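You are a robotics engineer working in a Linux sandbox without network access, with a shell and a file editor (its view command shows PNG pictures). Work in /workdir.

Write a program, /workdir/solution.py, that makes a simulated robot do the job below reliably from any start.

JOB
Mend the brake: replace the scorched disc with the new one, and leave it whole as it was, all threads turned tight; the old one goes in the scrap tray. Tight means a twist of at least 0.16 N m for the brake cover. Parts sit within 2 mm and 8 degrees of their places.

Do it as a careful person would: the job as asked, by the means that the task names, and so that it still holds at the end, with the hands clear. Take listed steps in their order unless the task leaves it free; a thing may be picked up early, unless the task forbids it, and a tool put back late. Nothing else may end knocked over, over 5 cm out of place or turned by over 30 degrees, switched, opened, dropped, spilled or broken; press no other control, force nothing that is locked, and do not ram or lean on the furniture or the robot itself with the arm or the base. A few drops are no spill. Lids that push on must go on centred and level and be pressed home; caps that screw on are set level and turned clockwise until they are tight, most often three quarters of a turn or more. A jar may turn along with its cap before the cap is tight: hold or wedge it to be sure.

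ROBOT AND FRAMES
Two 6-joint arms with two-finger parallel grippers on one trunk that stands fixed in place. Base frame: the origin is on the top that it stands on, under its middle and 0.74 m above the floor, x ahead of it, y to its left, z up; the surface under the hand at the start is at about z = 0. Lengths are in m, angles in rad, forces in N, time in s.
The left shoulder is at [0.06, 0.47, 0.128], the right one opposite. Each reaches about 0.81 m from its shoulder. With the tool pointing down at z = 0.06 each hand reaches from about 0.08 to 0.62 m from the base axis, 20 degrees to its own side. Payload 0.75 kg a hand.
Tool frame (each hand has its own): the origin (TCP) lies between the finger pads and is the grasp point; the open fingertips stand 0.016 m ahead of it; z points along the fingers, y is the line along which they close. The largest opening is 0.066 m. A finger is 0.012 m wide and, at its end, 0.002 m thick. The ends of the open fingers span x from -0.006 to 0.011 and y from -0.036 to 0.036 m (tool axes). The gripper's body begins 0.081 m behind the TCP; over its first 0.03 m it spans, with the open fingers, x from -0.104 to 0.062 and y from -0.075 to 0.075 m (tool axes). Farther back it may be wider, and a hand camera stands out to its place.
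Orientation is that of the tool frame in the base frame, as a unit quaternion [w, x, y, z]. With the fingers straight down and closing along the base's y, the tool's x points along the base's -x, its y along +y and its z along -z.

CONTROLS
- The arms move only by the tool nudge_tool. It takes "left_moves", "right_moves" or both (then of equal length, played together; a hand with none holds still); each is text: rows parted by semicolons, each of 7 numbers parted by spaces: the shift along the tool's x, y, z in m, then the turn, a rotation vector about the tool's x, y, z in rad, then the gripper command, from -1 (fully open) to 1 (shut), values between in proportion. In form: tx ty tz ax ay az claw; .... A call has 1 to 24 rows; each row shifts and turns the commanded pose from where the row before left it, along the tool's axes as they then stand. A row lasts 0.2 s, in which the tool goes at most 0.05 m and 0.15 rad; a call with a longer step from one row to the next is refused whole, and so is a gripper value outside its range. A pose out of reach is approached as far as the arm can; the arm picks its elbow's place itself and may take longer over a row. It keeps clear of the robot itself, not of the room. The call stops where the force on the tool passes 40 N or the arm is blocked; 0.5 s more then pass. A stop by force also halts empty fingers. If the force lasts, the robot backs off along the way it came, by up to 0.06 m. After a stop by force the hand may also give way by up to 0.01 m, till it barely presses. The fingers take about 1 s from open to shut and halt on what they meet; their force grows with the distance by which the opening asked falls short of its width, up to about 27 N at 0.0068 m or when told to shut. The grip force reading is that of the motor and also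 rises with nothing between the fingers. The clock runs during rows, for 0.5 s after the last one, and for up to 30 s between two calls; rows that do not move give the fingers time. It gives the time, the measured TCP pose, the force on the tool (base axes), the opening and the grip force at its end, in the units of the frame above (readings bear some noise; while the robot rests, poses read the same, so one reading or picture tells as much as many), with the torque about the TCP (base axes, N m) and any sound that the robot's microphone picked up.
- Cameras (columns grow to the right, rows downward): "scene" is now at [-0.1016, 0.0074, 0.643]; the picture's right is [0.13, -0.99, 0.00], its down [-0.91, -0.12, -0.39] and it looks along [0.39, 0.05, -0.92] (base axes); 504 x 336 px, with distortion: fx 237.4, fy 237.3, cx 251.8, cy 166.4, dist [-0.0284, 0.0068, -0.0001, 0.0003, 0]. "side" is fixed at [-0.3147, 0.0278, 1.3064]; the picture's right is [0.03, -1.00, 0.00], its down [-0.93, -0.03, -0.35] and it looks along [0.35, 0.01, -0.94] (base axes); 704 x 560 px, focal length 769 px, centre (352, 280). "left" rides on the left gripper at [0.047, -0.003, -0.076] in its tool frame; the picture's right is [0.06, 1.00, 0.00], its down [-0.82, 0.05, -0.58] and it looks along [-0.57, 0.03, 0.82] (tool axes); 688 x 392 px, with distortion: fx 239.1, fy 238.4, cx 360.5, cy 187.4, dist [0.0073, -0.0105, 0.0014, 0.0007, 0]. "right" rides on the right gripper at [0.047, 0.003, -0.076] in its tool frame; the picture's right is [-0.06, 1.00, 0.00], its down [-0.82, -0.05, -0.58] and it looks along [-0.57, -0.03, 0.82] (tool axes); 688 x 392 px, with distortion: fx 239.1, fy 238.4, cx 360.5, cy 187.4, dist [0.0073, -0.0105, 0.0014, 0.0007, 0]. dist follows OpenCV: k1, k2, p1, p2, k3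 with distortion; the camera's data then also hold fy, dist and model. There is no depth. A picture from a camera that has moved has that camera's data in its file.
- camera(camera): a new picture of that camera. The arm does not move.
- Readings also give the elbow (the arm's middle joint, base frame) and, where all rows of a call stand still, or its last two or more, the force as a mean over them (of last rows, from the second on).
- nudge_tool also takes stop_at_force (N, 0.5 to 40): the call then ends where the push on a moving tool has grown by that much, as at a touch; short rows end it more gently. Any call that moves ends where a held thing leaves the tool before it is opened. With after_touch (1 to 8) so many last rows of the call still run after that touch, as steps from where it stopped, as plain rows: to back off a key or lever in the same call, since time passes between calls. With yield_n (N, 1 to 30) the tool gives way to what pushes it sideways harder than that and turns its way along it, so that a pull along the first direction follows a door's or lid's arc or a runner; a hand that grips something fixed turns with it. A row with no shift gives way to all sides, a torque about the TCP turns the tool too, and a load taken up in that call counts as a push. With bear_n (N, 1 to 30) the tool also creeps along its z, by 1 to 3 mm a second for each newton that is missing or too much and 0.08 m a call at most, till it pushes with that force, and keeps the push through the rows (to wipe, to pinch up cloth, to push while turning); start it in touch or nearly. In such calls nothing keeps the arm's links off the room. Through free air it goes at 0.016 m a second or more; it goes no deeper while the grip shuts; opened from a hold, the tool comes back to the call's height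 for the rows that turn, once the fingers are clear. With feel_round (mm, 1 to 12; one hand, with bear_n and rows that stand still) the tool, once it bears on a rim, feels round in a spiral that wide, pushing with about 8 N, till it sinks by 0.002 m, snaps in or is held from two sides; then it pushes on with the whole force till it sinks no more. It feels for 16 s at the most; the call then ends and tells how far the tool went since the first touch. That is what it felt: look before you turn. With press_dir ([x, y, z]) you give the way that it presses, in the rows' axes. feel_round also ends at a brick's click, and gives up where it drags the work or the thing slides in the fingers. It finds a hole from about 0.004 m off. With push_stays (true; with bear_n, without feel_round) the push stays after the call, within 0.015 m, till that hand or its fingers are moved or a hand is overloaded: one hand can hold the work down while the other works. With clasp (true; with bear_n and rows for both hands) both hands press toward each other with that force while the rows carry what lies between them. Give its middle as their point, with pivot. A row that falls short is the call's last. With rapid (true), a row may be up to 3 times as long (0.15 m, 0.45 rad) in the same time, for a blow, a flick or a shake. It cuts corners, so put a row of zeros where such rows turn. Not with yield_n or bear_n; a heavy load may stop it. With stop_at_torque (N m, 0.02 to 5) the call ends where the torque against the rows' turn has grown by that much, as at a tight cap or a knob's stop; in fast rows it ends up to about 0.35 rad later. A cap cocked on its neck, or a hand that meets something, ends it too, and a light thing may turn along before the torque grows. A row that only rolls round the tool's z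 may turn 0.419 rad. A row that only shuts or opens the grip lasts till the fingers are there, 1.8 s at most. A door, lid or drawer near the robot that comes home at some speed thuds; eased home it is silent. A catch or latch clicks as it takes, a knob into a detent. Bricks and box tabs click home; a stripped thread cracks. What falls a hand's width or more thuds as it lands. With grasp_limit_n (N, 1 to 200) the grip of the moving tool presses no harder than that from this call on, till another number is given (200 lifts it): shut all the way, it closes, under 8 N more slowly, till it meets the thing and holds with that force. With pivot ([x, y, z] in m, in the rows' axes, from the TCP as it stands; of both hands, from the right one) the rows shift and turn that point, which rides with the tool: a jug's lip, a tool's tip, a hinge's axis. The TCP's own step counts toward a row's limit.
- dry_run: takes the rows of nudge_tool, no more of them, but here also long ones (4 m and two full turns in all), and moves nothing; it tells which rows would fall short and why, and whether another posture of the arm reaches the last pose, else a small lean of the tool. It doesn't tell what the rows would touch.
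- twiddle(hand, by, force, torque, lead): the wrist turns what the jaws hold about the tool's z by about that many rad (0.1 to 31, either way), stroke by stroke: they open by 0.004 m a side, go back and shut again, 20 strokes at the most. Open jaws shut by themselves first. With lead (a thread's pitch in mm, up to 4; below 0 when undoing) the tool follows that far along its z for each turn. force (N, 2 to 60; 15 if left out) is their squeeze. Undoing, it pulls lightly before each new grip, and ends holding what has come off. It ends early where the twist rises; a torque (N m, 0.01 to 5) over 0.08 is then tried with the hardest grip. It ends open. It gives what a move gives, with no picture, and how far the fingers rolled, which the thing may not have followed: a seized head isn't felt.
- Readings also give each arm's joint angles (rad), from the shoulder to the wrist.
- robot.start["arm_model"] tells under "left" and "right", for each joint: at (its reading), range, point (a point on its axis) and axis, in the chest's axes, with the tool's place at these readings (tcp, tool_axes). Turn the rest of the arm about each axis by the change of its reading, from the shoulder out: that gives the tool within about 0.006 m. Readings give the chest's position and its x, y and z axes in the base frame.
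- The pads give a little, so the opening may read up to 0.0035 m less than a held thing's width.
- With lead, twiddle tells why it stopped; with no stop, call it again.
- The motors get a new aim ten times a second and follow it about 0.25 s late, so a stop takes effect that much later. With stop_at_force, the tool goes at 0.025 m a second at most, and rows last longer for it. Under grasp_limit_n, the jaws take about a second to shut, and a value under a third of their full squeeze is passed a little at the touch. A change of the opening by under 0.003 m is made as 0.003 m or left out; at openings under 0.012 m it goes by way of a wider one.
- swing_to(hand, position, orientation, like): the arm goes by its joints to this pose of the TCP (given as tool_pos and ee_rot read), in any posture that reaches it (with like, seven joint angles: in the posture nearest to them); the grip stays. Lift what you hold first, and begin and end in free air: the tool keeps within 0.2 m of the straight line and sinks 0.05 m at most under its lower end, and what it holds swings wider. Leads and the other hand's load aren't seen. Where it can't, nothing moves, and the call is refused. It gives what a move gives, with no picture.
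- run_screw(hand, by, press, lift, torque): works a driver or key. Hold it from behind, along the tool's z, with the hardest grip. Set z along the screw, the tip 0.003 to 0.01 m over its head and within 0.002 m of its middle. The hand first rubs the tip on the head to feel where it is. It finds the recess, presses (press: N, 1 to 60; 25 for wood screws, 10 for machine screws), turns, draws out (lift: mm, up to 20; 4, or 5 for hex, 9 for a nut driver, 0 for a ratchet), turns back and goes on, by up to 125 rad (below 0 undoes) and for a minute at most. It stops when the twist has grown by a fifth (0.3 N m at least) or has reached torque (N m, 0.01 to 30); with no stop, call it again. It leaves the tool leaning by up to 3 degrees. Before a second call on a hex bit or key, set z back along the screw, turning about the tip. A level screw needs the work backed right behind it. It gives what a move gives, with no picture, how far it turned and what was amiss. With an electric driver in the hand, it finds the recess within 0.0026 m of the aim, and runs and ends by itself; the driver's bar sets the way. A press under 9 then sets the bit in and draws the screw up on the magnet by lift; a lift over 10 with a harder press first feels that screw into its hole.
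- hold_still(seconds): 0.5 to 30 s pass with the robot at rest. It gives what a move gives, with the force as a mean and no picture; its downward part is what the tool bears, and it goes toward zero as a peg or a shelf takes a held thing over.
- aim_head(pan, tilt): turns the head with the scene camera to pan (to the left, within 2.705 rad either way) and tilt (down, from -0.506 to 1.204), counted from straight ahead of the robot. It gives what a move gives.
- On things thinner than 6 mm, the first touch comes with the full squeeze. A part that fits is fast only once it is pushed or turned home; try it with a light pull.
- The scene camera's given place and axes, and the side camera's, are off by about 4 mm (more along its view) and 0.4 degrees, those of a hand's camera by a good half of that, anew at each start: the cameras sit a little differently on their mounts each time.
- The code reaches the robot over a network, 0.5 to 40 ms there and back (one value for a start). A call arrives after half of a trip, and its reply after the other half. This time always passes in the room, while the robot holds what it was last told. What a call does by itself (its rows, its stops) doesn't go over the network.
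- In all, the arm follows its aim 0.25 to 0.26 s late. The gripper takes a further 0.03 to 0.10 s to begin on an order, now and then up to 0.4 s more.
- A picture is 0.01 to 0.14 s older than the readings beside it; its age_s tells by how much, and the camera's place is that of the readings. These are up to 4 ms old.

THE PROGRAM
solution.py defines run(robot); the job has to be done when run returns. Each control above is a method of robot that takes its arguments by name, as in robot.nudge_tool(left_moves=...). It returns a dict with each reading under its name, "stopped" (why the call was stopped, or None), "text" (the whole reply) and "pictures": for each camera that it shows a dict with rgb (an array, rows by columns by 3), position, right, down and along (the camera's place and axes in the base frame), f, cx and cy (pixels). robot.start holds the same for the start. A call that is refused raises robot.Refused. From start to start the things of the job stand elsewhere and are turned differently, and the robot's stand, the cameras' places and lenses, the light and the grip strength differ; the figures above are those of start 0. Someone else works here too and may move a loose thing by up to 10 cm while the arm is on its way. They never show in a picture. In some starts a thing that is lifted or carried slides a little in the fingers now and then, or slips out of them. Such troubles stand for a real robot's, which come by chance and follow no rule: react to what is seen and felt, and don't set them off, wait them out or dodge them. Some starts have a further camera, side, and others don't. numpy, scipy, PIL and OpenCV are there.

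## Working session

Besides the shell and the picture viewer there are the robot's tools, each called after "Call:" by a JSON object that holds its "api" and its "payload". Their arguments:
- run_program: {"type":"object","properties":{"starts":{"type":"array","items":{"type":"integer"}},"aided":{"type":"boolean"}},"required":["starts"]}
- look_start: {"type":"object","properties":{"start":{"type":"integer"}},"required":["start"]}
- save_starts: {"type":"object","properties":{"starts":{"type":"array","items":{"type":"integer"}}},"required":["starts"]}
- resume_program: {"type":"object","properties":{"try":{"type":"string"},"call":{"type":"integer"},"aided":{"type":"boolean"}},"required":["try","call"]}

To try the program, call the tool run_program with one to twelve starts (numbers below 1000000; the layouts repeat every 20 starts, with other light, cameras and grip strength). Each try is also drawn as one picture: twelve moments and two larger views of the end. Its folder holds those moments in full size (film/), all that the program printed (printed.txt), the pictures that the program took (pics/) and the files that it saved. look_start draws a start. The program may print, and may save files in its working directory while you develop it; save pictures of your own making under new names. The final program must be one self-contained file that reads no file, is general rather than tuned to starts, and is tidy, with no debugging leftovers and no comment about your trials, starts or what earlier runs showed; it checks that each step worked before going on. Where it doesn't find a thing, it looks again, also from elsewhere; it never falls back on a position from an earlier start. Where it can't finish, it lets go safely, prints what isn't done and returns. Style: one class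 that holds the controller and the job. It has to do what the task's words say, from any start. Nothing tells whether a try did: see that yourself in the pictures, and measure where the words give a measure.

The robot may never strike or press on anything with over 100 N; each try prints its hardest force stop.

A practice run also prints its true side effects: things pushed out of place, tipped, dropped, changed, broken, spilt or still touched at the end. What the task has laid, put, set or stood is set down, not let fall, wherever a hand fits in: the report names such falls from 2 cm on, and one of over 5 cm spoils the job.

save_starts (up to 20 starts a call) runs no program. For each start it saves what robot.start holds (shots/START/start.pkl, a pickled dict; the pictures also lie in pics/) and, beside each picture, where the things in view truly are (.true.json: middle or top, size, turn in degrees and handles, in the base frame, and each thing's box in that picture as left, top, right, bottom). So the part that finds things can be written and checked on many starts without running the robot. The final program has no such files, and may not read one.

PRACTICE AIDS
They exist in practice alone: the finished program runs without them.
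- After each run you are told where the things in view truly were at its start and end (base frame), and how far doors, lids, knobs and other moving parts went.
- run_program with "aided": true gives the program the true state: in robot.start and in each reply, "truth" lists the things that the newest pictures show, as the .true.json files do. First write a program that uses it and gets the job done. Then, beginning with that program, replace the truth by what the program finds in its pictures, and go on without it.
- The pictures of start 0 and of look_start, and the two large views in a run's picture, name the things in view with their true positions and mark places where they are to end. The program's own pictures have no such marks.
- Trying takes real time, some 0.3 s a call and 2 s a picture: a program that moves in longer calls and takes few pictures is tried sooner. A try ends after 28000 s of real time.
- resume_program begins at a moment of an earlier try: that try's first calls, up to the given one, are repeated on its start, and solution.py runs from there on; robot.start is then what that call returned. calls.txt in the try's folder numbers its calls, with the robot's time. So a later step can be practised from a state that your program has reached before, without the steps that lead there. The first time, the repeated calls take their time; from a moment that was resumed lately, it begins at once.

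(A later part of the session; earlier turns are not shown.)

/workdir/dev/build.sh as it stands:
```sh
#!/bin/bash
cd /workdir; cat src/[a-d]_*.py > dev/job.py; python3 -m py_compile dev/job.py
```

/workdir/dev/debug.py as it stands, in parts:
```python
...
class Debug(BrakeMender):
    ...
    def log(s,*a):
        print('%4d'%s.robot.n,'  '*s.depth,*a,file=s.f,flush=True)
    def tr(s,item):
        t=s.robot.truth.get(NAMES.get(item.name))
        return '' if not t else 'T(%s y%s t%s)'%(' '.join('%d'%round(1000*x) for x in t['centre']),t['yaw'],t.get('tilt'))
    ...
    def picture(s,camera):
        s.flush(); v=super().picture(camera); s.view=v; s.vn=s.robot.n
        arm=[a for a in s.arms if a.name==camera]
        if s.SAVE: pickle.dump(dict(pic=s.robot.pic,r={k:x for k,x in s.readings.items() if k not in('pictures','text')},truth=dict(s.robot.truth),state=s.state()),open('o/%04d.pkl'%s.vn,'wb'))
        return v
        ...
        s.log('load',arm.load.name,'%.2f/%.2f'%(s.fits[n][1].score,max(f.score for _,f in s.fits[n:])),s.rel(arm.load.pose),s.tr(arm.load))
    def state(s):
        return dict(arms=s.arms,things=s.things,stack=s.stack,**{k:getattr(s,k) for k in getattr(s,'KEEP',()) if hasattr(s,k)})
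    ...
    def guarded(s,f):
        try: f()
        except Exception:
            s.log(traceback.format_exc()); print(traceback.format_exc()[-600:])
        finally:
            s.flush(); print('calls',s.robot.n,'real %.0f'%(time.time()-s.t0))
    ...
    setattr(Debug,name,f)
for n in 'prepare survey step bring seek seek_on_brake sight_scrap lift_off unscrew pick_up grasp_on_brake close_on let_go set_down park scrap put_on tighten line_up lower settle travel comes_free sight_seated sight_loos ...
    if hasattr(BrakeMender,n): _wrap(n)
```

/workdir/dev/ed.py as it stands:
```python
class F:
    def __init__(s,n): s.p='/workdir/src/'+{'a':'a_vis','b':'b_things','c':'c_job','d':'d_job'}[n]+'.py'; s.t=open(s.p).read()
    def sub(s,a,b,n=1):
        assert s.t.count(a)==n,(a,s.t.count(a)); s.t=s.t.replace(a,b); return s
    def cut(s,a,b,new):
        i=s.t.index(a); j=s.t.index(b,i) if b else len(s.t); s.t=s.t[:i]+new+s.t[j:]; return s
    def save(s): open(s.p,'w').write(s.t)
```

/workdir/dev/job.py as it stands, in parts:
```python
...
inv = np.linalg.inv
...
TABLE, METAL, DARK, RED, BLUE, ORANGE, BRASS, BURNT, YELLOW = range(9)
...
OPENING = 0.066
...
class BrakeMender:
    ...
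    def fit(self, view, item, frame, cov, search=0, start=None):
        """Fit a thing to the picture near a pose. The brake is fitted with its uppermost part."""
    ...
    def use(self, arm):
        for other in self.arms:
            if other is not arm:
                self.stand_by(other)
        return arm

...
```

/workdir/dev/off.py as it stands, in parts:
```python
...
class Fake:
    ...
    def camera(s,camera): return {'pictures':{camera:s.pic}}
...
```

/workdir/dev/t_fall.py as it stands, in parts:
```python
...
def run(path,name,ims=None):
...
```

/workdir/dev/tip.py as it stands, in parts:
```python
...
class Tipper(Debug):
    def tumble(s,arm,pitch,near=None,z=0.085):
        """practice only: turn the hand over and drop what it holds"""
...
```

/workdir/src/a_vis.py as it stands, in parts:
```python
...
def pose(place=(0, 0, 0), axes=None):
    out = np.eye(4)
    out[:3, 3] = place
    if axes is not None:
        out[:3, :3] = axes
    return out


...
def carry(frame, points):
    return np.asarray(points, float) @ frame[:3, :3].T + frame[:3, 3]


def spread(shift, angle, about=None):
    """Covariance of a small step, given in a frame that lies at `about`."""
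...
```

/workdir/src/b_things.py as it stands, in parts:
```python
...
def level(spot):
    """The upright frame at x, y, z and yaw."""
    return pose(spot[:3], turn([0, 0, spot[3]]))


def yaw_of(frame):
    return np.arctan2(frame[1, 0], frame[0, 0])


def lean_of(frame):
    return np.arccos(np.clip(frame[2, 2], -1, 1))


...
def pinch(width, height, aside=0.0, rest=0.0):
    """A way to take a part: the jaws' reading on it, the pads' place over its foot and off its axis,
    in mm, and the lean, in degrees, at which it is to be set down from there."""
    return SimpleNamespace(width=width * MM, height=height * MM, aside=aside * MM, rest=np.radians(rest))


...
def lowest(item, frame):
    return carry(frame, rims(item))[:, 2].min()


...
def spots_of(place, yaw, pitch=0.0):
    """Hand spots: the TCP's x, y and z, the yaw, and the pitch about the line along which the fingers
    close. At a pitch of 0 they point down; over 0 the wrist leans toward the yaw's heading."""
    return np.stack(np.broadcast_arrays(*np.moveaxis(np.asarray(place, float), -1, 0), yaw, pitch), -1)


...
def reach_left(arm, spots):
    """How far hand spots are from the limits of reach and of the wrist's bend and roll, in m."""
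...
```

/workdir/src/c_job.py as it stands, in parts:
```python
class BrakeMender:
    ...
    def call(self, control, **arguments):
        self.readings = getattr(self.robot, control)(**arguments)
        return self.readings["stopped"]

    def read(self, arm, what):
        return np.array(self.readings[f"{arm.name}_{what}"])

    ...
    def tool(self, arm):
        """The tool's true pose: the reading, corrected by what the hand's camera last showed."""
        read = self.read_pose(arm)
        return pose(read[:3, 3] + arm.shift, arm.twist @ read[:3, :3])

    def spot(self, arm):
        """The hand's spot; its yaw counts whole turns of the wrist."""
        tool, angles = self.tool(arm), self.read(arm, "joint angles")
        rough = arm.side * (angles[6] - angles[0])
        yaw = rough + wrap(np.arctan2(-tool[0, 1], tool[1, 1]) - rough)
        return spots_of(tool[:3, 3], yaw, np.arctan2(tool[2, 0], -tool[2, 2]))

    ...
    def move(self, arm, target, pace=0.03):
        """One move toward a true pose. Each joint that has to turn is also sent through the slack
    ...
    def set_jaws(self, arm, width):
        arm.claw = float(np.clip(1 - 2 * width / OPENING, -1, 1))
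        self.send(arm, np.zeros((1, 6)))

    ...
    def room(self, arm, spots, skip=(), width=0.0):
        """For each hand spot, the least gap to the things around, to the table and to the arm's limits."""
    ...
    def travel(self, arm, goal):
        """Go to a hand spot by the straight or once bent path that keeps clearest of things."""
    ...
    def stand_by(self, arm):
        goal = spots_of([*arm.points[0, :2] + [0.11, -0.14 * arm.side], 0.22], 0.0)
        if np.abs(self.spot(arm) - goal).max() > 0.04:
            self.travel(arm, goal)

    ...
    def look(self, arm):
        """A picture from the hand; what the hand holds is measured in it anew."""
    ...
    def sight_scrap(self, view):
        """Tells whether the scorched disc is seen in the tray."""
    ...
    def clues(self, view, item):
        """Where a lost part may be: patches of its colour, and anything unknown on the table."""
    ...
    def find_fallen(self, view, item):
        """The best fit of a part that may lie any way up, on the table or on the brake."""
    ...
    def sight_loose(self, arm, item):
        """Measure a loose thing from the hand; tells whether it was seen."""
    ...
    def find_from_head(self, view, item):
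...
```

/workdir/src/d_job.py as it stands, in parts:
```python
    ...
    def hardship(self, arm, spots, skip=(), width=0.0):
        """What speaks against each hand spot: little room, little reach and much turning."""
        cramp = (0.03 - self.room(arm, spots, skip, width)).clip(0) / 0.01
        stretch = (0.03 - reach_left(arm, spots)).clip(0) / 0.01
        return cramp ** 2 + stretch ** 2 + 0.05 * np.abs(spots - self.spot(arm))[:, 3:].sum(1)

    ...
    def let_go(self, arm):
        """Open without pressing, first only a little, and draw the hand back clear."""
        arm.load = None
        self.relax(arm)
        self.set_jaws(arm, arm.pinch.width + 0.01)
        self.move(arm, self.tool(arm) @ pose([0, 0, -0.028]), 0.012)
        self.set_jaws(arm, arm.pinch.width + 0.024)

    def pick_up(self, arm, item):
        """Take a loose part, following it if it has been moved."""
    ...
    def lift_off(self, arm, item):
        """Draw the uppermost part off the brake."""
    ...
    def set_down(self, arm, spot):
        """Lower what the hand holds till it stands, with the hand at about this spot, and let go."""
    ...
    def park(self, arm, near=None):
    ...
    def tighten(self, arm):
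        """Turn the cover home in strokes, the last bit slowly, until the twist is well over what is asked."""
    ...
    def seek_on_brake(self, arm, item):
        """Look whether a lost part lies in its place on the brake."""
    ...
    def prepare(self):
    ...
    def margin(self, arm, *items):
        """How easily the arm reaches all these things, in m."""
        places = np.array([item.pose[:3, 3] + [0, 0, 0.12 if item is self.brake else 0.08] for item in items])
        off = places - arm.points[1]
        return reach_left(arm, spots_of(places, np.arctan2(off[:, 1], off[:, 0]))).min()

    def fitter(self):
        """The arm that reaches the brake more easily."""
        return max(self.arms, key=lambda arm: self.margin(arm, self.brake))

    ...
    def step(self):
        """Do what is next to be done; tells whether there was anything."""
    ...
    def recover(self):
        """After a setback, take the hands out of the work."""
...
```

View /workdir/v/m.png

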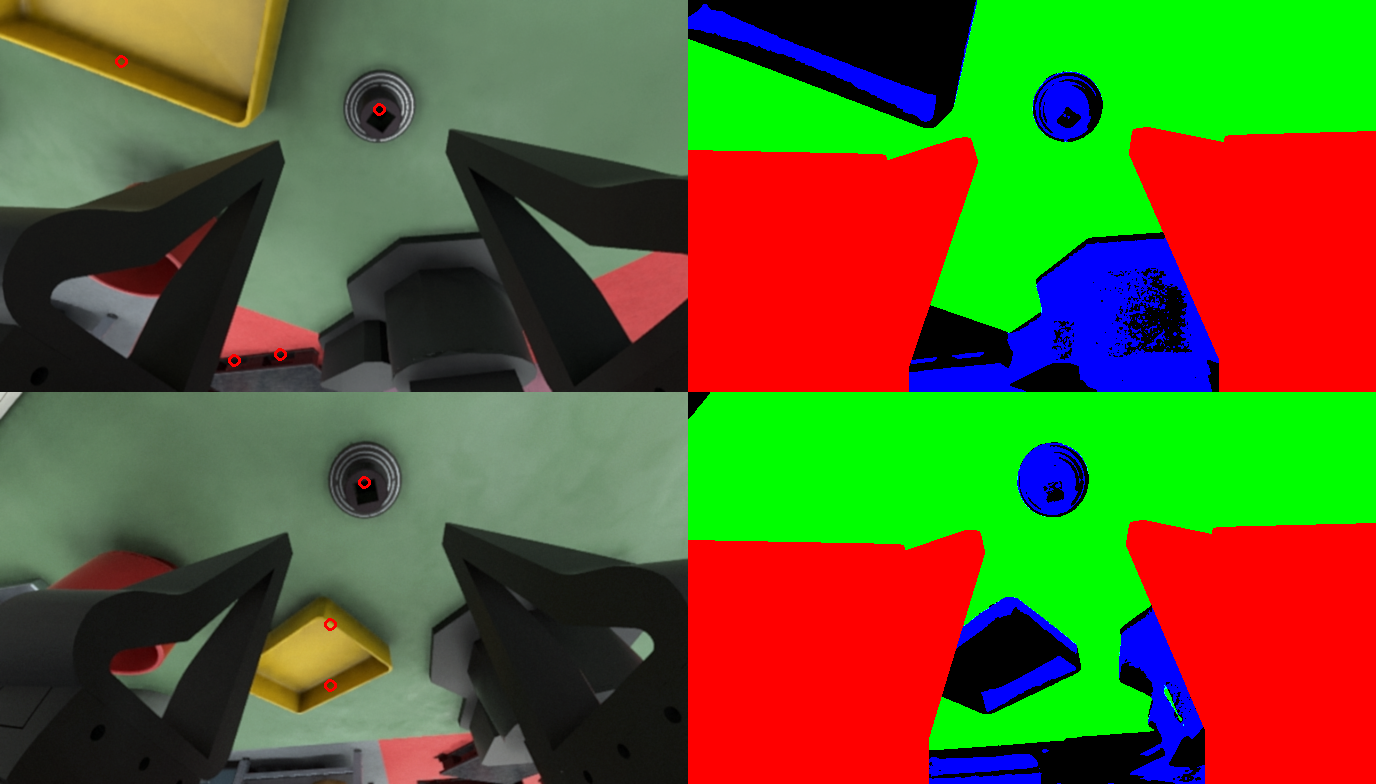

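```bash
cd /workdir && python3 - <<'EOF'
import sys; sys.path.insert(0,'dev')
from ed import F
f=F('a')
f.sub('''    dark = np.isin(paints, (DARK, BURNT)).any(1, keepdims=True)
''','''    dark = ((paints == DARK) | (paints == BURNT) & (paints[:, ::-1] != TABLE)).any(1, keepdims=True)
''').sub('[60, 45, 35]','[55, 47, 50]').save()
f=F('b')
f.sub("& (red < 1.6 * green)","& (red < 1.5 * blue + 12)").save()
f=F('c')
f.sub('''        if fit.score < 0.6:
            return False
        item.pose, item.site = fit.pose, "askew"''','''        if fit.score < 0.5 or fit.count < 45:
            return False
        item.pose, item.site = fit.pose, "askew"''').save()
EOF
dev/build.sh; python3 dev/t_fall.py 'runs/024_*' | grep "scorched\|BAD"; python3 - <<'EOF'
import sys; sys.path.insert(0,'/workdir/dev')
from t_fall import *
ims=[]
for p in sorted(glob.glob('runs/016_start18/o/012[5-9].pkl')): run(p,'magnet',ims)
EOF
```

```text
024_start43/o/0153 magnet        T116 c1 n10 1.1s -> lean 114 sc 0.56 n102 m 1.26 low   0.8 d[-2.5 -5.8  1. ] | 2nd lean 116 sc 0.20 m 0.78 BAD
024_start43/o/0158 magnet        T116 c1 n10 0.9s -> lean 114 sc 0.59 n113 m 1.30 low  -0.2 d[-1.5 -6.7 -0.1] | 2nd lean 113 sc 0.25 m 0.78 BAD
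024_start43/o/0187 scorched disc T  0 c4 n8 0.6s -> lean   0 sc 0.97 n 98 m 1.66 low  -3.3 d[ 3.3 -9.5 -4. ] | 2nd lean 179 sc 0.29 m 0.80
024_start43/o/0189 scorched disc T  0 c1 n2 0.2s -> lean   0 sc 0.91 n 94 m 1.60 low  -2.4 d[ 2.8 -8.8 -3. ] | 2nd lean 179 sc 0.27 m 0.77
024_start43/o/0192 scorched disc T  0 c4 n8 0.7s -> lean   0 sc 0.99 n103 m 1.69 low  -3.2 d[ 2.7 -8.2 -3.8] | 2nd lean 179 sc 0.55 m 0.96
024_start44/o/0197 scorched disc T180 c4 n10 0.6s -> lean 179 sc 0.99 n100 m 1.68 low  -0.1 d[ 9.1  0.4 -1.2] | 2nd lean   1 sc 0.99 m 1.55
024_start44/o/0199 scorched disc T180 c6 n12 0.8s -> lean 179 sc 0.95 n 97 m 1.64 low   0.4 d[ 8.4  0.7 -0.7] | 2nd lean   0 sc 0.58 m 1.17
024_start44/o/0201 scorched disc T180 c3 n6 0.5s -> lean 179 sc 0.95 n100 m 1.64 low   0.8 d[ 8.3  0.6 -0.2] | 2nd lean   0 sc 0.64 m 1.07
024_start46/o/0193 scorched disc T180 c1 n2 0.3s -> lean 179 sc 0.93 n 95 m 1.62 low  -3.0 d[-5.9 -3.7 -4. ] | 2nd lean   1 sc 0.93 m 1.51
024_start46/o/0195 scorched disc T180 c7 n10 1.1s -> lean 179 sc 0.86 n 88 m 1.53 low  -2.3 d[-5.6 -2.1 -3.3] | 2nd lean   0 sc 0.35 m 0.90
024_start46/o/0199 scorched disc T180 c2 n4 0.5s -> lean 179 sc 0.90 n 94 m 1.58 low  -1.6 d[-5.3 -2.9 -2.6] | 2nd lean   0 sc 0.26 m 0.76
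024_start48/o/0215 scorched disc T  0 c6 n12 1.1s -> lean   0 sc 1.00 n101 m 1.70 low  -3.3 d[ 9.4 -1.9 -4.1] | 2nd lean 179 sc 0.95 m 1.48
024_start48/o/0217 scorched disc T  0 c1 n2 0.2s -> lean   0 sc 0.97 n 99 m 1.66 low  -2.7 d[ 9.1 -2.9 -3.4] | 2nd lean 179 sc 0.25 m 0.75
024_start48/o/0220 scorched disc T  0 c1 n2 0.2s -> lean   0 sc 0.99 n 97 m 1.68 low  -2.6 d[ 9.5 -3.1 -3.3] | 2nd lean 179 sc 0.24 m 0.73
016_start18/o/0128 magnet        T 56 c1 n68 6.1s -> lean  54 sc 0.80 n204 m 1.60 low  -3.9 d[-7.9  4.4 -2.6] | 2nd lean 118 sc 0.44 m 1.12
```

```bash
cd /workdir && python3 - <<'EOF'
import sys; sys.path.insert(0,'dev')
from ed import F
f=F('a')
f.sub('''    dark = ((paints == DARK) | (paints == BURNT) & (paints[:, ::-1] != TABLE)).any(1, keepdims=True)
''','''    dark = np.isin(paints, (DARK, BURNT)).any(1, keepdims=True)
''').save()
f=F('c')
f.sub('''        fit = self.fit(view, item, frame, cov + spread(0.004, 0.025, inv(frame) @ view.pose), 24)
''','''        cov += spread(0.004, 0.025, inv(frame) @ view.pose)
        fit = max((self.fit(view, item, frame, cov, search) for search in (24, 0)), key=score_of)
''').save()
f=F('d')
f.cut('    def seek(self','    # The job','''    def scan(self, item, place):
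        """Look for a lost part from above a place; tells whether it was seen."""
        place = np.r_[place[:2], 0.14]
        arm = max(self.arms, key=lambda arm: self.margin(arm, place) - 0.5 * np.linalg.norm(self.spot(arm)[:3] - place))
        yaws = np.radians(np.arange(-360, 360, 30))
        spots = spots_of(place + np.array([[0, 0, 0], [0, 0, 0.05]])[:, None], yaws).reshape(-1, 5)
        cost = self.hardship(arm, spots, width=OPENING) + 20 * spots[:, 2]
        if self.room(arm, spots, width=OPENING)[cost.argmin()] < 0.005:
            return False
        self.set_jaws(self.use(arm), OPENING)
        self.travel(arm, spots[cost.argmin()])
        return item is self.old_disc and self.sight_scrap(self.look(arm)) or self.sight_loose(arm, item)

    def seek(self, item):
        """Find a lost part: from the hand where it was last, then wherever the head sees something that
        may be it, and then from the hand all around."""
        last = item.pose[:3, 3]
        arm = min(self.arms, key=lambda arm: np.linalg.norm(self.spot(arm)[:3] - last))
        if np.hypot(*(last - self.brake.pose[:3, 3])[:2]) < 0.06 and self.seek_on_brake(self.use(arm), item):
            return
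        if self.scan(item, last):
            return
        for view in self.overviews():
            if any(self.scan(item, place) for place in self.clues(view, item)[:4]):
                return
        ring = [0.1 * np.array([np.cos(angle), np.sin(angle), 0]) for angle in np.arange(6) * np.pi / 3]
        around = [last + off for off in ring] + [self.brake.pose[:3, 3] + off for off in [0 * last] + ring]
        if not any(self.scan(item, place) for place in around):
            raise RuntimeError(f"the {item.name} isn't to be seen")

''')
f.sub('''        """Look whether a lost part lies in its place on the brake."""
''','''        """Look whether a lost part lies in its place on the brake."""
        self.set_jaws(arm, OPENING)
''')
f.cut('    def margin(self','    def fitter','''    def margin(self, arm, *places):
        """How easily the hand comes over all these places, in m."""
        places = np.array([[*place[:2], 0.12] for place in places])
        off = places - arm.points[1]
        return reach_left(arm, spots_of(places, np.arctan2(off[:, 1], off[:, 0]))).min()

''')
f.cut('    def fitter','    def step(self','''    def nearest(self, *places):
        return max(self.arms, key=lambda arm: self.margin(arm, *places))

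    def bring(self, item, put, goal):
        """Take a part with the arm that is best placed, and put it away. It is set down on the way
        if the hand holds it askew, or if only the other arm reaches its goal."""
        arm = next((arm for arm in self.arms if arm.load is item), None)
        here, there = item.pose[:3, 3], goal.pose[:3, 3]
        if arm is None and item in self.stack:
            arm = self.nearest(here, there)
            self.lift_off(self.use(arm if self.margin(arm, here) > 0 else self.nearest(here)), item)
        elif arm is None:
            costs = [self.plan_grasp(arm, item).cost - 10 * self.margin(arm, here, there)
                     + 3 * (self.margin(arm, there) < 0) for arm in self.arms]
            self.pick_up(self.use(self.arms[np.argmin(costs)]), item)
        elif self.margin(arm, there) < 0:
            self.park(arm, self.brake.pose[:2, 3] * [0.5, 0])
        elif arm.square or item is self.old_disc:
            put(arm)
        else:
            self.park(arm)

''')
f.sub('self.tighten(self.use(self.fitter()))','self.tighten(self.use(self.nearest(self.brake.pose[:3, 3])))')
f.sub('''        item.pose, item.site = level([*item.pose[:2, 3], 0, yaw_of(item.pose)]), "table"
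        self.let_go(arm)
''','''        item.site = "table" if arm.square else "askew"
        if arm.square:
            item.pose = level([*item.pose[:2, 3], 0, yaw_of(item.pose)])
        self.let_go(arm)
''')
f.sub('''        self.set_down(arm, spot)
        if not self.sight_loose''','''        self.set_down(arm, spot)
        if not arm.square:
            self.move(arm, self.tool(arm) @ pose([0, 0, -0.03]))
        if not self.sight_loose''')
f.save()
f=F('c')
f.cut('    def survey(self','    def find_from_head','''    def overviews(self):
        """Pictures from the head in several directions, with both hands out of its way."""
        for pan, tilt in ((0, 1.15), (0.35, 1.2), (-0.35, 1.2), (0, 0.9)):
            for arm in self.arms:
                self.stand_by(arm)
            self.call("aim_head", pan=pan, tilt=tilt)
            view = self.picture("scene")
            self.overview = self.overview or view
            yield view

    def survey(self, wanted):
        """Find things with the head's camera."""
        for view in self.overviews():
            wanted = [item for item in wanted if not self.find_from_head(view, item)]
            if not wanted:
                return
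        raise RuntimeError(f"the {wanted[0].name} isn't to be seen")

''').save()
EOF
dev/build.sh; python3 dev/t_fall.py 'runs/024_*' | grep "scorched\|BAD" | cut -c1-120
python3 - <<'EOF'
p='/workdir/dev/debug.py'; s=open(p).read()
s=s.replace("seek seek_on_brake","seek scan seek_on_brake")
s=s.replace('''    def state(s):''','''    def find_fallen(s,view,item):
        n=len(s.fits); s.mute=True; f=super().find_fallen(view,item); s.mute=False
        if f.score>0:
            s.log('fallen',item.name,'of %d: %.2f n%d lean %.0f low %.1f mid'%(len(s.fits)-n,f.score,f.count,np.degrees(lean_of(f.pose)),1000*lowest(item,f.pose)),1000*carry(f.pose,[0,0,item.height/2]),s.tr(item))
            s.fits=s.fits[:n]+[(item.name+'*',f)]
        else: s.log('fallen',item.name,'none',s.tr(item))
        return f
    def plan_grasp(s,arm,item):
        p=super().plan_grasp(arm,item)
        s.log('plan',arm.name,item.name,item.site,p.spot[:3]*1000,np.degrees(p.spot[3:]),'cost %.2f w%.0f'%(p.cost,1000*p.pinch.width),'room %.0f'%(1000*s.room(arm,p.spot[None],[item],p.pinch.width+0.02)[0]),p.square); return p
    def parking(s,arm,near):
        p=super().parking(arm,near); s.log('parking',p[:3]*1000,np.degrees(p[3:]),'room %.0f'%(1000*s.room(arm,p[None])[0])); return p
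    def state(s):''')
open(p,'w').write(s)
p='/workdir/dev/tip.py'; s=open(p).read()
s+='''
class Flip(Tipper):
    """practice: each part is tipped over once on the open table, then has to be stood up again"""
    def right(s,item):
        for k in range(12):
            try:
                if item.site=='lost': s.seek(item)
                elif item.site=='table' : return s.log('RIGHTED',item.name,k,s.tr(item))
                else: s.bring(item,s.park,s.brake)
            except RuntimeError as e: s.log('SETBACK',e); s.recover()
        s.log('NOT RIGHTED',item.name,s.tr(item))
        for a in s.arms:
            if a.load: s.park(a)
    def go(s,pitch):
        s.prepare()
        for item in (s.new_disc,s.cover,s.magnet):
            if item is s.new_disc:
                s.bring(item,None,s.brake); arm=[a for a in s.arms if a.load][0]
            else:
                arm=s.use(s.nearest(s.brake.pose[:3,3])); s.lift_off(arm,item)
            s.tumble(arm,pitch,z=0.095); s.save('tipped'); s.right(item)
'''
open(p,'w').write(s)
EOF
cat > solution.py <<'EOF'
import sys; sys.path.insert(0,'/workdir/dev')
from tip import *
def run(robot):
    d=Flip(robot); d.guarded(lambda: d.go(np.radians(-100)))
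EOF
```

```text
024_start43/o/0153 magnet        T116 c1 n12 1.2s -> lean 114 sc 0.56 n102 m 1.26 low   0.8 d[-2.5 -5.8  1. ] | 2nd lean
024_start43/o/0158 magnet        T116 c1 n12 1.1s -> lean 114 sc 0.59 n113 m 1.30 low  -0.2 d[-1.5 -6.7 -0.1] | 2nd lean
024_start43/o/0187 scorched disc T  0 c4 n16 1.0s -> lean   0 sc 1.00 n102 m 1.70 low   0.5 d[ 3.9 -9.7 -0.3] | 2nd lean
024_start43/o/0189 scorched disc T  0 c1 n12 0.9s -> lean   1 sc 0.66 n 68 m 1.22 low -10.0 d[  2.6  -9.6 -10.3] | 2nd l
024_start43/o/0192 scorched disc T  0 c4 n16 1.0s -> lean   0 sc 1.00 n103 m 1.70 low  -1.8 d[ 2.5 -8.5 -2.5] | 2nd lean
024_start44/o/0197 scorched disc T180 c4 n20 1.1s -> lean 179 sc 1.00 n102 m 1.70 low   0.8 d[ 8.9  0.4 -0.2] | 2nd lean
024_start44/o/0199 scorched disc T180 c6 n24 1.2s -> lean 179 sc 1.00 n102 m 1.70 low   1.2 d[ 8.3  0.4  0.1] | 2nd lean
024_start44/o/0201 scorched disc T180 c3 n12 0.7s -> lean 179 sc 1.00 n105 m 1.70 low   1.4 d[ 8.1  0.8  0.3] | 2nd lean
024_start46/o/0193 scorched disc T180 c1 n4 0.3s -> lean 179 sc 1.00 n102 m 1.70 low  -1.6 d[-6.3 -3.8 -2.6] | 2nd lean 
024_start46/o/0195 scorched disc T180 c7 n20 1.1s -> lean 179 sc 1.00 n103 m 1.70 low  -0.9 d[-5.5 -2.5 -1.9] | 2nd lean
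024_start46/o/0199 scorched disc T180 c2 n8 0.4s -> lean 179 sc 1.00 n104 m 1.70 low  -0.7 d[-5.4 -2.6 -1.7] | 2nd lean 
024_start48/o/0215 scorched disc T  0 c6 n24 1.1s -> lean   0 sc 1.00 n102 m 1.70 low  -0.1 d[ 9.2 -2.7 -0.9] | 2nd lean
024_start48/o/0217 scorched disc T  0 c1 n12 0.6s -> lean 124 sc 0.66 n 70 m 1.14 low -15.4 d[  5.9  -2.6 -10.5] | 2nd l
024_start48/o/0220 scorched disc T  0 c1 n4 0.2s -> lean   0 sc 1.00 n101 m 1.69 low  -0.8 d[ 8.8 -3.1 -1.6] | 2nd lean 
```

Call:
{"api": "run_program", "payload": {"starts": [43,44,46,48], "aided": true}}

```text
start 43: the program ran to its end; ended at 260 s after 196 calls; force stops 0; side effects: none; picture: runs/025_start43/film.png
truly, at the start (base frame, m): disc middle [0.262, 0.269, 0.011], turned -150.0 degrees; brake cover middle [0.205, 0.07, 0.086], turned -90.0 degrees; brake tray top [0.162, -0.138, 0.004], turned -76.0 degrees; brake leaflet middle [0.468, 0.037, 0.133], turned -96.0 degrees; scrap tray middle [0.162, -0.138, 0.014], turned -76.0 degrees
truly, at the end (base frame, m): disc middle [0.24, 0.288, 0.011], turned -132.0 degrees; brake magnet middle [0.177, 0.31, 0.014], turned -58.0 degrees; brake cover middle [0.205, 0.22, 0.032], turned 156.0 degrees; scorched disc middle [0.205, 0.07, 0.072], turned -90.0 degrees; brake tray top [0.162, -0.138, 0.004], turned -76.0 degrees; scrap tray middle [0.162, -0.138, 0.014], turned -76.0 degrees; brake leaflet middle [0.468, 0.037, 0.133], turned -96.0 degrees
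calls 196 real 172

start 44: the program ran to its end; ended at 811 s after 707 calls; force stops 0; side effects: none; picture: runs/025_start44/film.png
truly, at the start (base frame, m): disc middle [0.199, 0.181, 0.011], turned 51.0 degrees; brake cover middle [0.205, -0.03, 0.086], turned -90.0 degrees; brake tray top [0.096, -0.163, 0.004], turned -112.0 degrees; brake leaflet middle [0.422, -0.032, 0.133], turned -91.0 degrees; scrap tray middle [0.096, -0.163, 0.014], turned -112.0 degrees
truly, at the end (base frame, m): disc middle [0.183, 0.094, 0.016], turned 78.0 degrees; brake magnet middle [0.24, -0.177, 0.014], turned -18.0 degrees; brake cover middle [0.331, -0.206, 0.036], turned 84.0 degrees; scorched disc middle [0.205, -0.03, 0.072], turned -90.0 degrees; brake tray top [0.096, -0.163, 0.004], turned -112.0 degrees; scrap tray middle [0.096, -0.163, 0.014], turned -112.0 degrees; brake leaflet middle [0.442, -0.028, 0.133], turned -86.0 degrees
calls 707 real 509

start 46: the program ran to its end; ended at 443 s after 318 calls; force stops 0; side effects: none; picture: runs/025_start46/film.png
truly, at the start (base frame, m): disc middle [0.221, 0.19, 0.011], turned 70.0 degrees; brake cover middle [0.155, 0.02, 0.086], turned -90.0 degrees; brake tray top [0.175, -0.239, 0.004], turned -95.0 degrees; brake leaflet middle [0.398, -0.015, 0.133], turned -84.0 degrees; scrap tray middle [0.175, -0.239, 0.014], turned -95.0 degrees
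truly, at the end (base frame, m): disc middle [0.133, 0.178, 0.011], turned -75.0 degrees; brake magnet middle [0.286, 0.311, 0.025], turned -38.0 degrees; brake cover middle [0.028, 0.164, 0.032], turned -99.0 degrees; scorched disc middle [0.155, 0.02, 0.072], turned -90.0 degrees; brake tray top [0.175, -0.239, 0.004], turned -95.0 degrees; scrap tray middle [0.175, -0.239, 0.014], turned -95.0 degrees; brake leaflet middle [0.398, -0.015, 0.133], turned -84.0 degrees
calls 318 real 288

start 48: the program ran to its end; ended at 27 s after 17 calls; force stops 0; side effects: none; picture: runs/025_start48/film.png
truly, at the start (base frame, m): disc middle [0.176, 0.234, 0.011], turned -4.0 degrees; brake cover middle [0.155, 0.02, 0.086], turned -90.0 degrees; brake tray top [0.084, -0.242, 0.004], turned -57.0 degrees; brake leaflet middle [0.377, 0.027, 0.133], turned -75.0 degrees; scrap tray middle [0.084, -0.242, 0.014], turned -57.0 degrees
truly, at the end (base frame, m): disc middle [0.123, 0.188, 0.011], turned -57.0 degrees; brake cover middle [0.155, 0.02, 0.086], turned -90.0 degrees; brake tray top [0.084, -0.242, 0.004], turned -57.0 degrees; scrap tray middle [0.084, -0.242, 0.014], turned -57.0 degrees; brake leaflet middle [0.377, 0.027, 0.133], turned -75.0 degrees
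.play, pace)
    ~~~~~~~~~~~~~~~~~^^^^^^^^^^^^^^^^^^^^^^^^^^^^^^
  File "/workdir/dev/debug.py", line 60, in shift_joints
    super().shift_joints(arm,change,pace)
    ~~~~~~~~~~~~~~~~~~~~^^^^^^^^^^^^^^^^^
  File "/workdir/dev/job.py", line 659, in shift_joints
    stopped = self.send(arm, rows + [np.zeros(6)])
  File "/workdir/dev/debug.py", line 54, in send
    try: return super().send(arm,rows,**o)
                ~~~~~~~~~~~~^^^^^^^^^^^^^^
  File "/workdir/dev/job.py", line 647, in send
    raise RuntimeError(f"the {item.name} left the fingers")
RuntimeError: the new disc left the fingers

calls 17 real 23
```

```bash
cd /workdir && for d in runs/025_start4[346]; do echo $d; grep -E "RIGHTED|SETBACK|fallen|parking|== close_on|!!" $d/log.txt | grep -v "close_on.*cover t=.\{1,3\}$XX" | sed 's/  */ /g' | cut -c1-150 | head -70; done
```

```text
runs/025_start43
 13 == close_on left new disc t=17
 18 parking [ 180. 260. 22.] [ 0. 0.] room 35
 29 fallen new disc of 5: 0.90 n183 lean 0 low -0.1 mid [ 239.4 284.2 9.8] T(240 288 11 y-132.0 t0)
 29 RIGHTED new disc 1 T(240 288 11 y-132.0 t0)
 100 parking [ 120. 240. 67.] [ 0. 0.] room 35
 112 fallen cover of 24: 0.23 n13 lean 97 low -2.8 mid [ 143.2 223.9 35.4] T(127 221 32 y-177.0 t180)
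 118 fallen cover of 8: 0.93 n182 lean 180 low 0.8 mid [ 125.5 215. 32.3] T(127 221 32 y-177.0 t180)
 122 fallen cover of 13: 0.76 n109 lean 180 low -0.2 mid [ 128.2 214.8 31.3] T(127 221 32 y-177.0 t180)
 124 fallen cover of 13: 0.84 n106 lean 179 low -0.4 mid [ 127.1 215.3 31.1] T(127 221 32 y-177.0 t180)
 130 parking [ 120. 240. 47.3] [ 0. -50.] room 35
 144 fallen cover of 1: 0.34 n53 lean 100 low 7.2 mid [ 155. 265.7 44.5] T(161 271 36 y155.0 t130)
 147 fallen cover of 96: 1.00 n204 lean 130 low 0.3 mid [ 159.5 264.3 36.7] T(161 271 36 y155.0 t130)
 151 fallen cover of 5: 0.99 n116 lean 129 low -1.8 mid [ 160.2 266. 34.8] T(161 271 36 y155.0 t130)
 153 fallen cover of 5: 0.98 n87 lean 129 low -1.9 mid [ 159.6 265.9 34.7] T(161 271 36 y155.0 t130)
 157 parking [ 120. 240. 78.6] [ 0. -50.] room 35
 171 fallen cover of 37: 0.56 n67 lean 1 low -6.4 mid [ 236.8 212.7 25.7] T(205 220 32 y156.0 t180)
 171 RIGHTED cover 6 T(205 220 32 y156.0 t180)
 177 == close_on left magnet t=234
 184 parking [ 100. 260. 27.] [ 0. 0.] room 35
 196 fallen magnet of 5: 0.90 n241 lean 0 low 0.2 mid [ 176. 303. 14.] T(177 310 14 y-58.0 t0)
 196 RIGHTED magnet 1 T(177 310 14 y-58.0 t0)
runs/025_start44
 13 == close_on left new disc t=17
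 18 parking [ 200. 180. 21.6] [ 0. 0.] room 35
 29 fallen new disc of 5: 1.00 n55 lean 179 low 0.1 mid [ 151.2 218.2 10.3] T(159 212 11 y72.0 t180)
 33 fallen new disc of 6: 1.00 n163 lean 179 low 1.7 mid [ 153.3 218.7 11.9] T(159 212 11 y72.0 t180)
 36 fallen new disc of 6: 1.00 n160 lean 179 low 2.1 mid [ 153.9 219.8 12.3] T(159 212 11 y72.0 t180)
 36 == close_on left new disc t=48
 41 parking [ 180. 120. 25.8] [ 0. -49.6] room 31
 56 fallen new disc of 9: 0.93 n139 lean 120 low -2.9 mid [ 196.8 122.2 13.5] T(183 94 16 y78.0 t121)
 61 fallen new disc of 9: 0.88 n152 lean 119 low -9.7 mid [ 200.2 111.2 7.1] T(183 94 16 y78.0 t121)
 69 fallen new disc of 38: 0.79 n72 lean 120 low 4.0 mid [ 195.1 88.7 20.4] T(183 94 16 y78.0 t121)
 72 fallen new disc of 51: 0.79 n123 lean 119 low 1.5 mid [ 191.4 85.7 18.3] T(183 94 16 y78.0 t121)
 77 fallen new disc of 5: 0.99 n102 lean 120 low 1.3 mid [ 187.5 89.6 17.9] T(183 94 16 y78.0 t121)
 88 fallen new disc of 5: 0.91 n79 lean 120 low 2.1 mid [ 187.9 89.3 18.5] T(183 94 16 y78.0 t121)
 88 == close_on left new disc t=110
 100 !! the fingers missed the new disc
 100 SETBACK the fingers missed the new disc
 107 fallen new disc of 5: 0.95 n108 lean 120 low 1.1 mid [ 188.4 87.3 17.7] T(183 94 16 y78.0 t121)
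 118 fallen new disc of 6: 0.88 n101 lean 120 low 1.2 mid [ 188.7 86.5 17.6] T(183 94 16 y78.0 t121)
 118 == close_on left new disc t=134
 130 !! the fingers missed the new disc
 130 SETBACK the fingers missed the new disc
 137 fallen new disc of 5: 0.91 n110 lean 120 low 1.4 mid [ 189.5 85.4 17.9] T(183 94 16 y78.0 t121)
 148 fallen new disc of 5: 0.92 n120 lean 120 low 1.4 mid [ 189.7 85.1 17.8] T(183 94 16 y78.0 t121)
 148 == close_on left new disc t=157
 160 !! the fingers missed the new disc
 160 SETBACK the fingers missed the new disc
 167 fallen new disc of 6: 0.88 n102 lean 120 low 2.0 mid [ 190.3 84.4 18.4] T(183 94 16 y78.0 t121)
 178 fallen new disc of 5: 0.87 n107 lean 120 low 2.2 mid [ 190.6 84.7 18.7] T(183 94 16 y78.0 t121)
 178 == close_on left new disc t=181
 190 !! the fingers missed the new disc
 190 SETBACK the fingers missed the new disc
 197 fallen new disc of 6: 0.87 n102 lean 120 low 3.0 mid [ 191.1 84.3 19.4] T(183 94 16 y78.0 t121)
 208 fallen new disc of 5: 0.87 n106 lean 120 low 3.3 mid [ 191.5 84.2 19.8] T(183 94 16 y78.0 t121)
 208 == close_on left new disc t=204
 220 !! the fingers missed the new disc
 220 SETBACK the fingers missed the new disc
 227 fallen new disc of 14: 0.84 n94 lean 120 low 3.9 mid [ 192.1 84.2 20.4] T(183 94 16 y78.0 t121)
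 238 fallen new disc of 14: 0.84 n97 lean 120 low 3.6 mid [ 192.4 84.3 20.2] T(183 94 16 y78.0 t121)
 238 == close_on left new disc t=229
 250 !! the fingers missed the new disc
 250 SETBACK the fingers missed the new disc
 257 fallen new disc of 14: 0.77 n77 lean 120 low 2.3 mid [ 192. 82.5 18.8] T(183 94 16 y78.0 t121)
 268 fallen new disc of 14: 0.81 n79 lean 120 low 4.0 mid [ 192.6 84. 20.6] T(183 94 16 y78.0 t121)
 268 == close_on left new disc t=253
 280 !! the fingers missed the new disc
 280 SETBACK the fingers missed the new disc
 287 fallen new disc of 11: 0.80 n79 lean 119 low 4.1 mid [ 193.7 83.8 20.8] T(183 94 16 y78.0 t121)
 298 fallen new disc of 27: 0.80 n76 lean 119 low 4.9 mid [ 193.7 84.3 21.5] T(183 94 16 y78.0 t121)
 298 == close_on left new disc t=277
 310 !! the fingers missed the new disc
 310 SETBACK the fingers missed the new disc
 317 fallen new disc of 27: 0.80 n68 lean 119 low 4.6 mid [ 193.9 84. 21.2] T(183 94 16 y78.0 t121)
 328 fallen new disc of 39: 0.80 n70 lean 119 low 5.0 mid [ 194. 84.6 21.7] T(183 94 16 y78.0 t121)
 328 == close_on left new disc t=304
 340 !! the fingers missed the new disc
 340 SETBACK the fingers missed the new disc
 343 NOT RIGHTED new disc T(183 94 16 y78.0 t121)
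 426 parking [ 220. -280. 67.2] [ 0. 0.] room 35
 440 fallen cover of 24: 0.03 n5 lean 179 low 1.5 mid [ 246.1 -175.3 33.1] T(276 -230 36 y131.0 t130)
 450 fallen cover of 12: 0.50 n58 lean 97 low 5.3 mid [ 283.9 -229.9 43.5] T(276 -230 36 y131.0 t130)
 458 fallen cover of 12: 0.52 n60 lean 96 low 4.6 mid [ 283.9 -230.3 42.6] T(276 -230 36 y131.0 t130)
 465 fallen cover of 13: 0.54 n57 lean 82 low -6.1 mid [ 285.4 -227.3 34.6] T(276 -230 36 y131.0 t130)
 470 fallen cover of 25: 0.46 n47 lean 98 low 4.7 mid [ 282.5 -228.5 43. ] T(276 -230 36 y131.0 t130)
 470 !! the cover isn't where it was
 470 SETBACK the cover isn't where it was
 480 fallen cover of 12: 0.53 n63 lean 106 low -6.3 mid [ 281.6 -230.8 32.7] T(276 -230 36 y131.0 t130)
 486 fallen cover of 25: 0.50 n62 lean 83 low 1.6 mid [ 585.9 330.1 41.9] T(276 -230 36 y131.0 t130)
 486 !! the cover isn't where it was
 486 SETBACK the cover isn't where it was
 496 fallen cover of 36: 0.67 n44 lean 83 low -1.2 mid [ 283.2 -233.3 39.5] T(276 -230 36 y131.0 t130)
runs/025_start46
 16 == close_on left new disc t=30
 21 parking [ 120. 220. 22.3] [ 0. 0.] room 35
 32 fallen new disc of 5: 1.00 n161 lean 180 low 0.0 mid [ 108.4 192.7 10.2] T(98 185 11 y77.0 t180)
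 36 fallen new disc of 6: 0.95 n150 lean 179 low 1.7 mid [ 108.4 191.6 11.9] T(98 185 11 y77.0 t180)
 38 fallen new disc of 10: 0.93 n142 lean 179 low 1.4 mid [ 107.7 191.9 11.7] T(98 185 11 y77.0 t180)
 38 == close_on left new disc t=60
 42 parking [ 140. 180. 24.7] [ 0. -49.9] room 30
 57 fallen new disc of 1: 0.92 n138 lean 120 low 6.7 mid [ 155. 180.9 23.1] T(146 181 16 y-95.0 t121)
 61 fallen new disc of 5: 0.90 n153 lean 122 low -0.4 mid [ 149.2 191.7 15.6] T(146 181 16 y-95.0 t121)
 64 fallen new disc of 5: 0.91 n156 lean 122 low -0.6 mid [ 149. 191.1 15.4] T(146 181 16 y-95.0 t121)
 64 == close_on left new disc t=94
 69 parking [ 140. 180. 38.6] [ 0. -50.] room 35
 81 fallen new disc of 14: 0.79 n147 lean 3 low 6.4 mid [ 142.2 177.4 17.3] T(133 178 11 y-75.0 t0)
 81 RIGHTED new disc 5 T(133 178 11 y-75.0 t0)
 156 parking [ 20. 220. 67.8] [ 0. 0.] room 35
 168 fallen cover of 24: 0.91 n103 lean 89 low 2.3 mid [ 60.9 240.2 39.7] T(62 240 37 y91.0 t90)
 174 fallen cover of 17: 0.93 n84 lean 89 low 4.9 mid [ 66.1 232.9 42.3] T(62 240 37 y91.0 t90)
 176 fallen cover of 9: 0.94 n102 lean 89 low 5.4 mid [ 65. 234. 42.6] T(62 240 37 y91.0 t90)
 181 parking [ 20. 160. 69.5] [ 0. -50.] room 35
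 196 fallen cover of 13: 0.48 n59 lean 1 low -2.7 mid [ 61. 155.2 29.1] T(28 164 32 y-99.0 t0)
 199 fallen cover of 16: 1.00 n96 lean 0 low 0.1 mid [ 29.6 162.8 31.8] T(28 164 32 y-99.0 t0)
 199 RIGHTED cover 4 T(28 164 32 y-99.0 t0)
 205 == close_on left magnet t=286
 213 parking [ 200. 280. 25.1] [ 0. 0.] room 35
 225 fallen magnet of 4: 0.92 n64 lean 179 low 0.0 mid [ 229.9 301.1 13.8] T(231 300 14 y-177.0 t180)
 229 fallen magnet of 5: 0.91 n144 lean 179 low 1.7 mid [ 229.7 299.5 15.4] T(231 300 14 y-177.0 t180)
 232 fallen magnet of 5: 0.90 n111 lean 179 low 2.2 mid [ 229.4 298.9 16. ] T(231 300 14 y-177.0 t180)
 232 == close_on left magnet t=325
 239 parking [ 280. 280. 37.7] [ 0. -50.] room 35
 253 fallen magnet of 25: 0.75 n115 lean 115 low 5.7 mid [ 289.6 303.8 31.8] T(286 311 25 y-38.0 t115)
 258 fallen magnet none T(286 311 25 y-38.0 t115)
 258 !! the magnet isn't where it was
 258 SETBACK the magnet isn't where it was
 265 fallen magnet of 24: 0.66 n142 lean 115 low -0.9 mid [ 278.9 311.3 25.2] T(286 311 25 y-38.0 t115)
 271 fallen magnet of 25: 0.58 n123 lean 116 low 5.3 mid [ 277.9 310. 31.1] T(286 311 25 y-38.0 t115)
 274 fallen magnet of 25: 0.39 n84 lean 119 low 2.1 mid [ 275.4 310.7 27.8] T(286 311 25 y-38.0 t115)
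 274 !! the magnet isn't where it was
 274 SETBACK the magnet isn't where it was
 281 fallen magnet of 24: 0.70 n139 lean 115 low 0.5 mid [ 279.9 310.8 26.6] T(286 311 25 y-38.0 t115)
 285 fallen magnet of 25: 0.57 n121 lean 116 low 5.5 mid [ 277.8 310. 31.2] T(286 311 25 y-38.0 t115)
 288 fallen magnet of 13: 0.42 n90 lean 119 low 2.0 mid [ 275.8 310.8 27.7] T(286 311 25 y-38.0 t115)
 288 !! the magnet isn't where it was
 288 SETBACK the magnet isn't where it was
 295 fallen magnet of 24: 0.70 n139 lean 115 low 0.9 mid [ 280. 310.9 26.9] T(286 311 25 y-38.0 t115)
 299 fallen magnet of 37: 0.58 n122 lean 116 low 5.4 mid [ 277.9 310.1 31.1] T(286 311 25 y-38.0 t115)
 301 fallen magnet of 25: 0.41 n88 lean 119 low 1.8 mid [ 275.5 310.7 27.5] T(286 311 25 y-38.0 t115)
 301 !! the magnet isn't where it was
 301 SETBACK the magnet isn't where it was
 308 fallen magnet of 25: 0.70 n138 lean 115 low 0.9 mid [ 279.8 310.7 26.9] T(286 311 25 y-38.0 t115)
 312 fallen magnet of 13: 0.54 n116 lean 116 low 5.5 mid [ 278. 310.2 31.1] T(286 311 25 y-38.0 t115)
 315 fallen magnet of 25: 0.41 n89 lean 119 low 1.7 mid [ 275.1 310.6 27.4] T(286 311 25 y-38.0 t115)
 315 !! the magnet isn't where it was
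 315 SETBACK the magnet isn't where it was
 318 NOT RIGHTED magnet T(286 311 25 y-38.0 t115)
```

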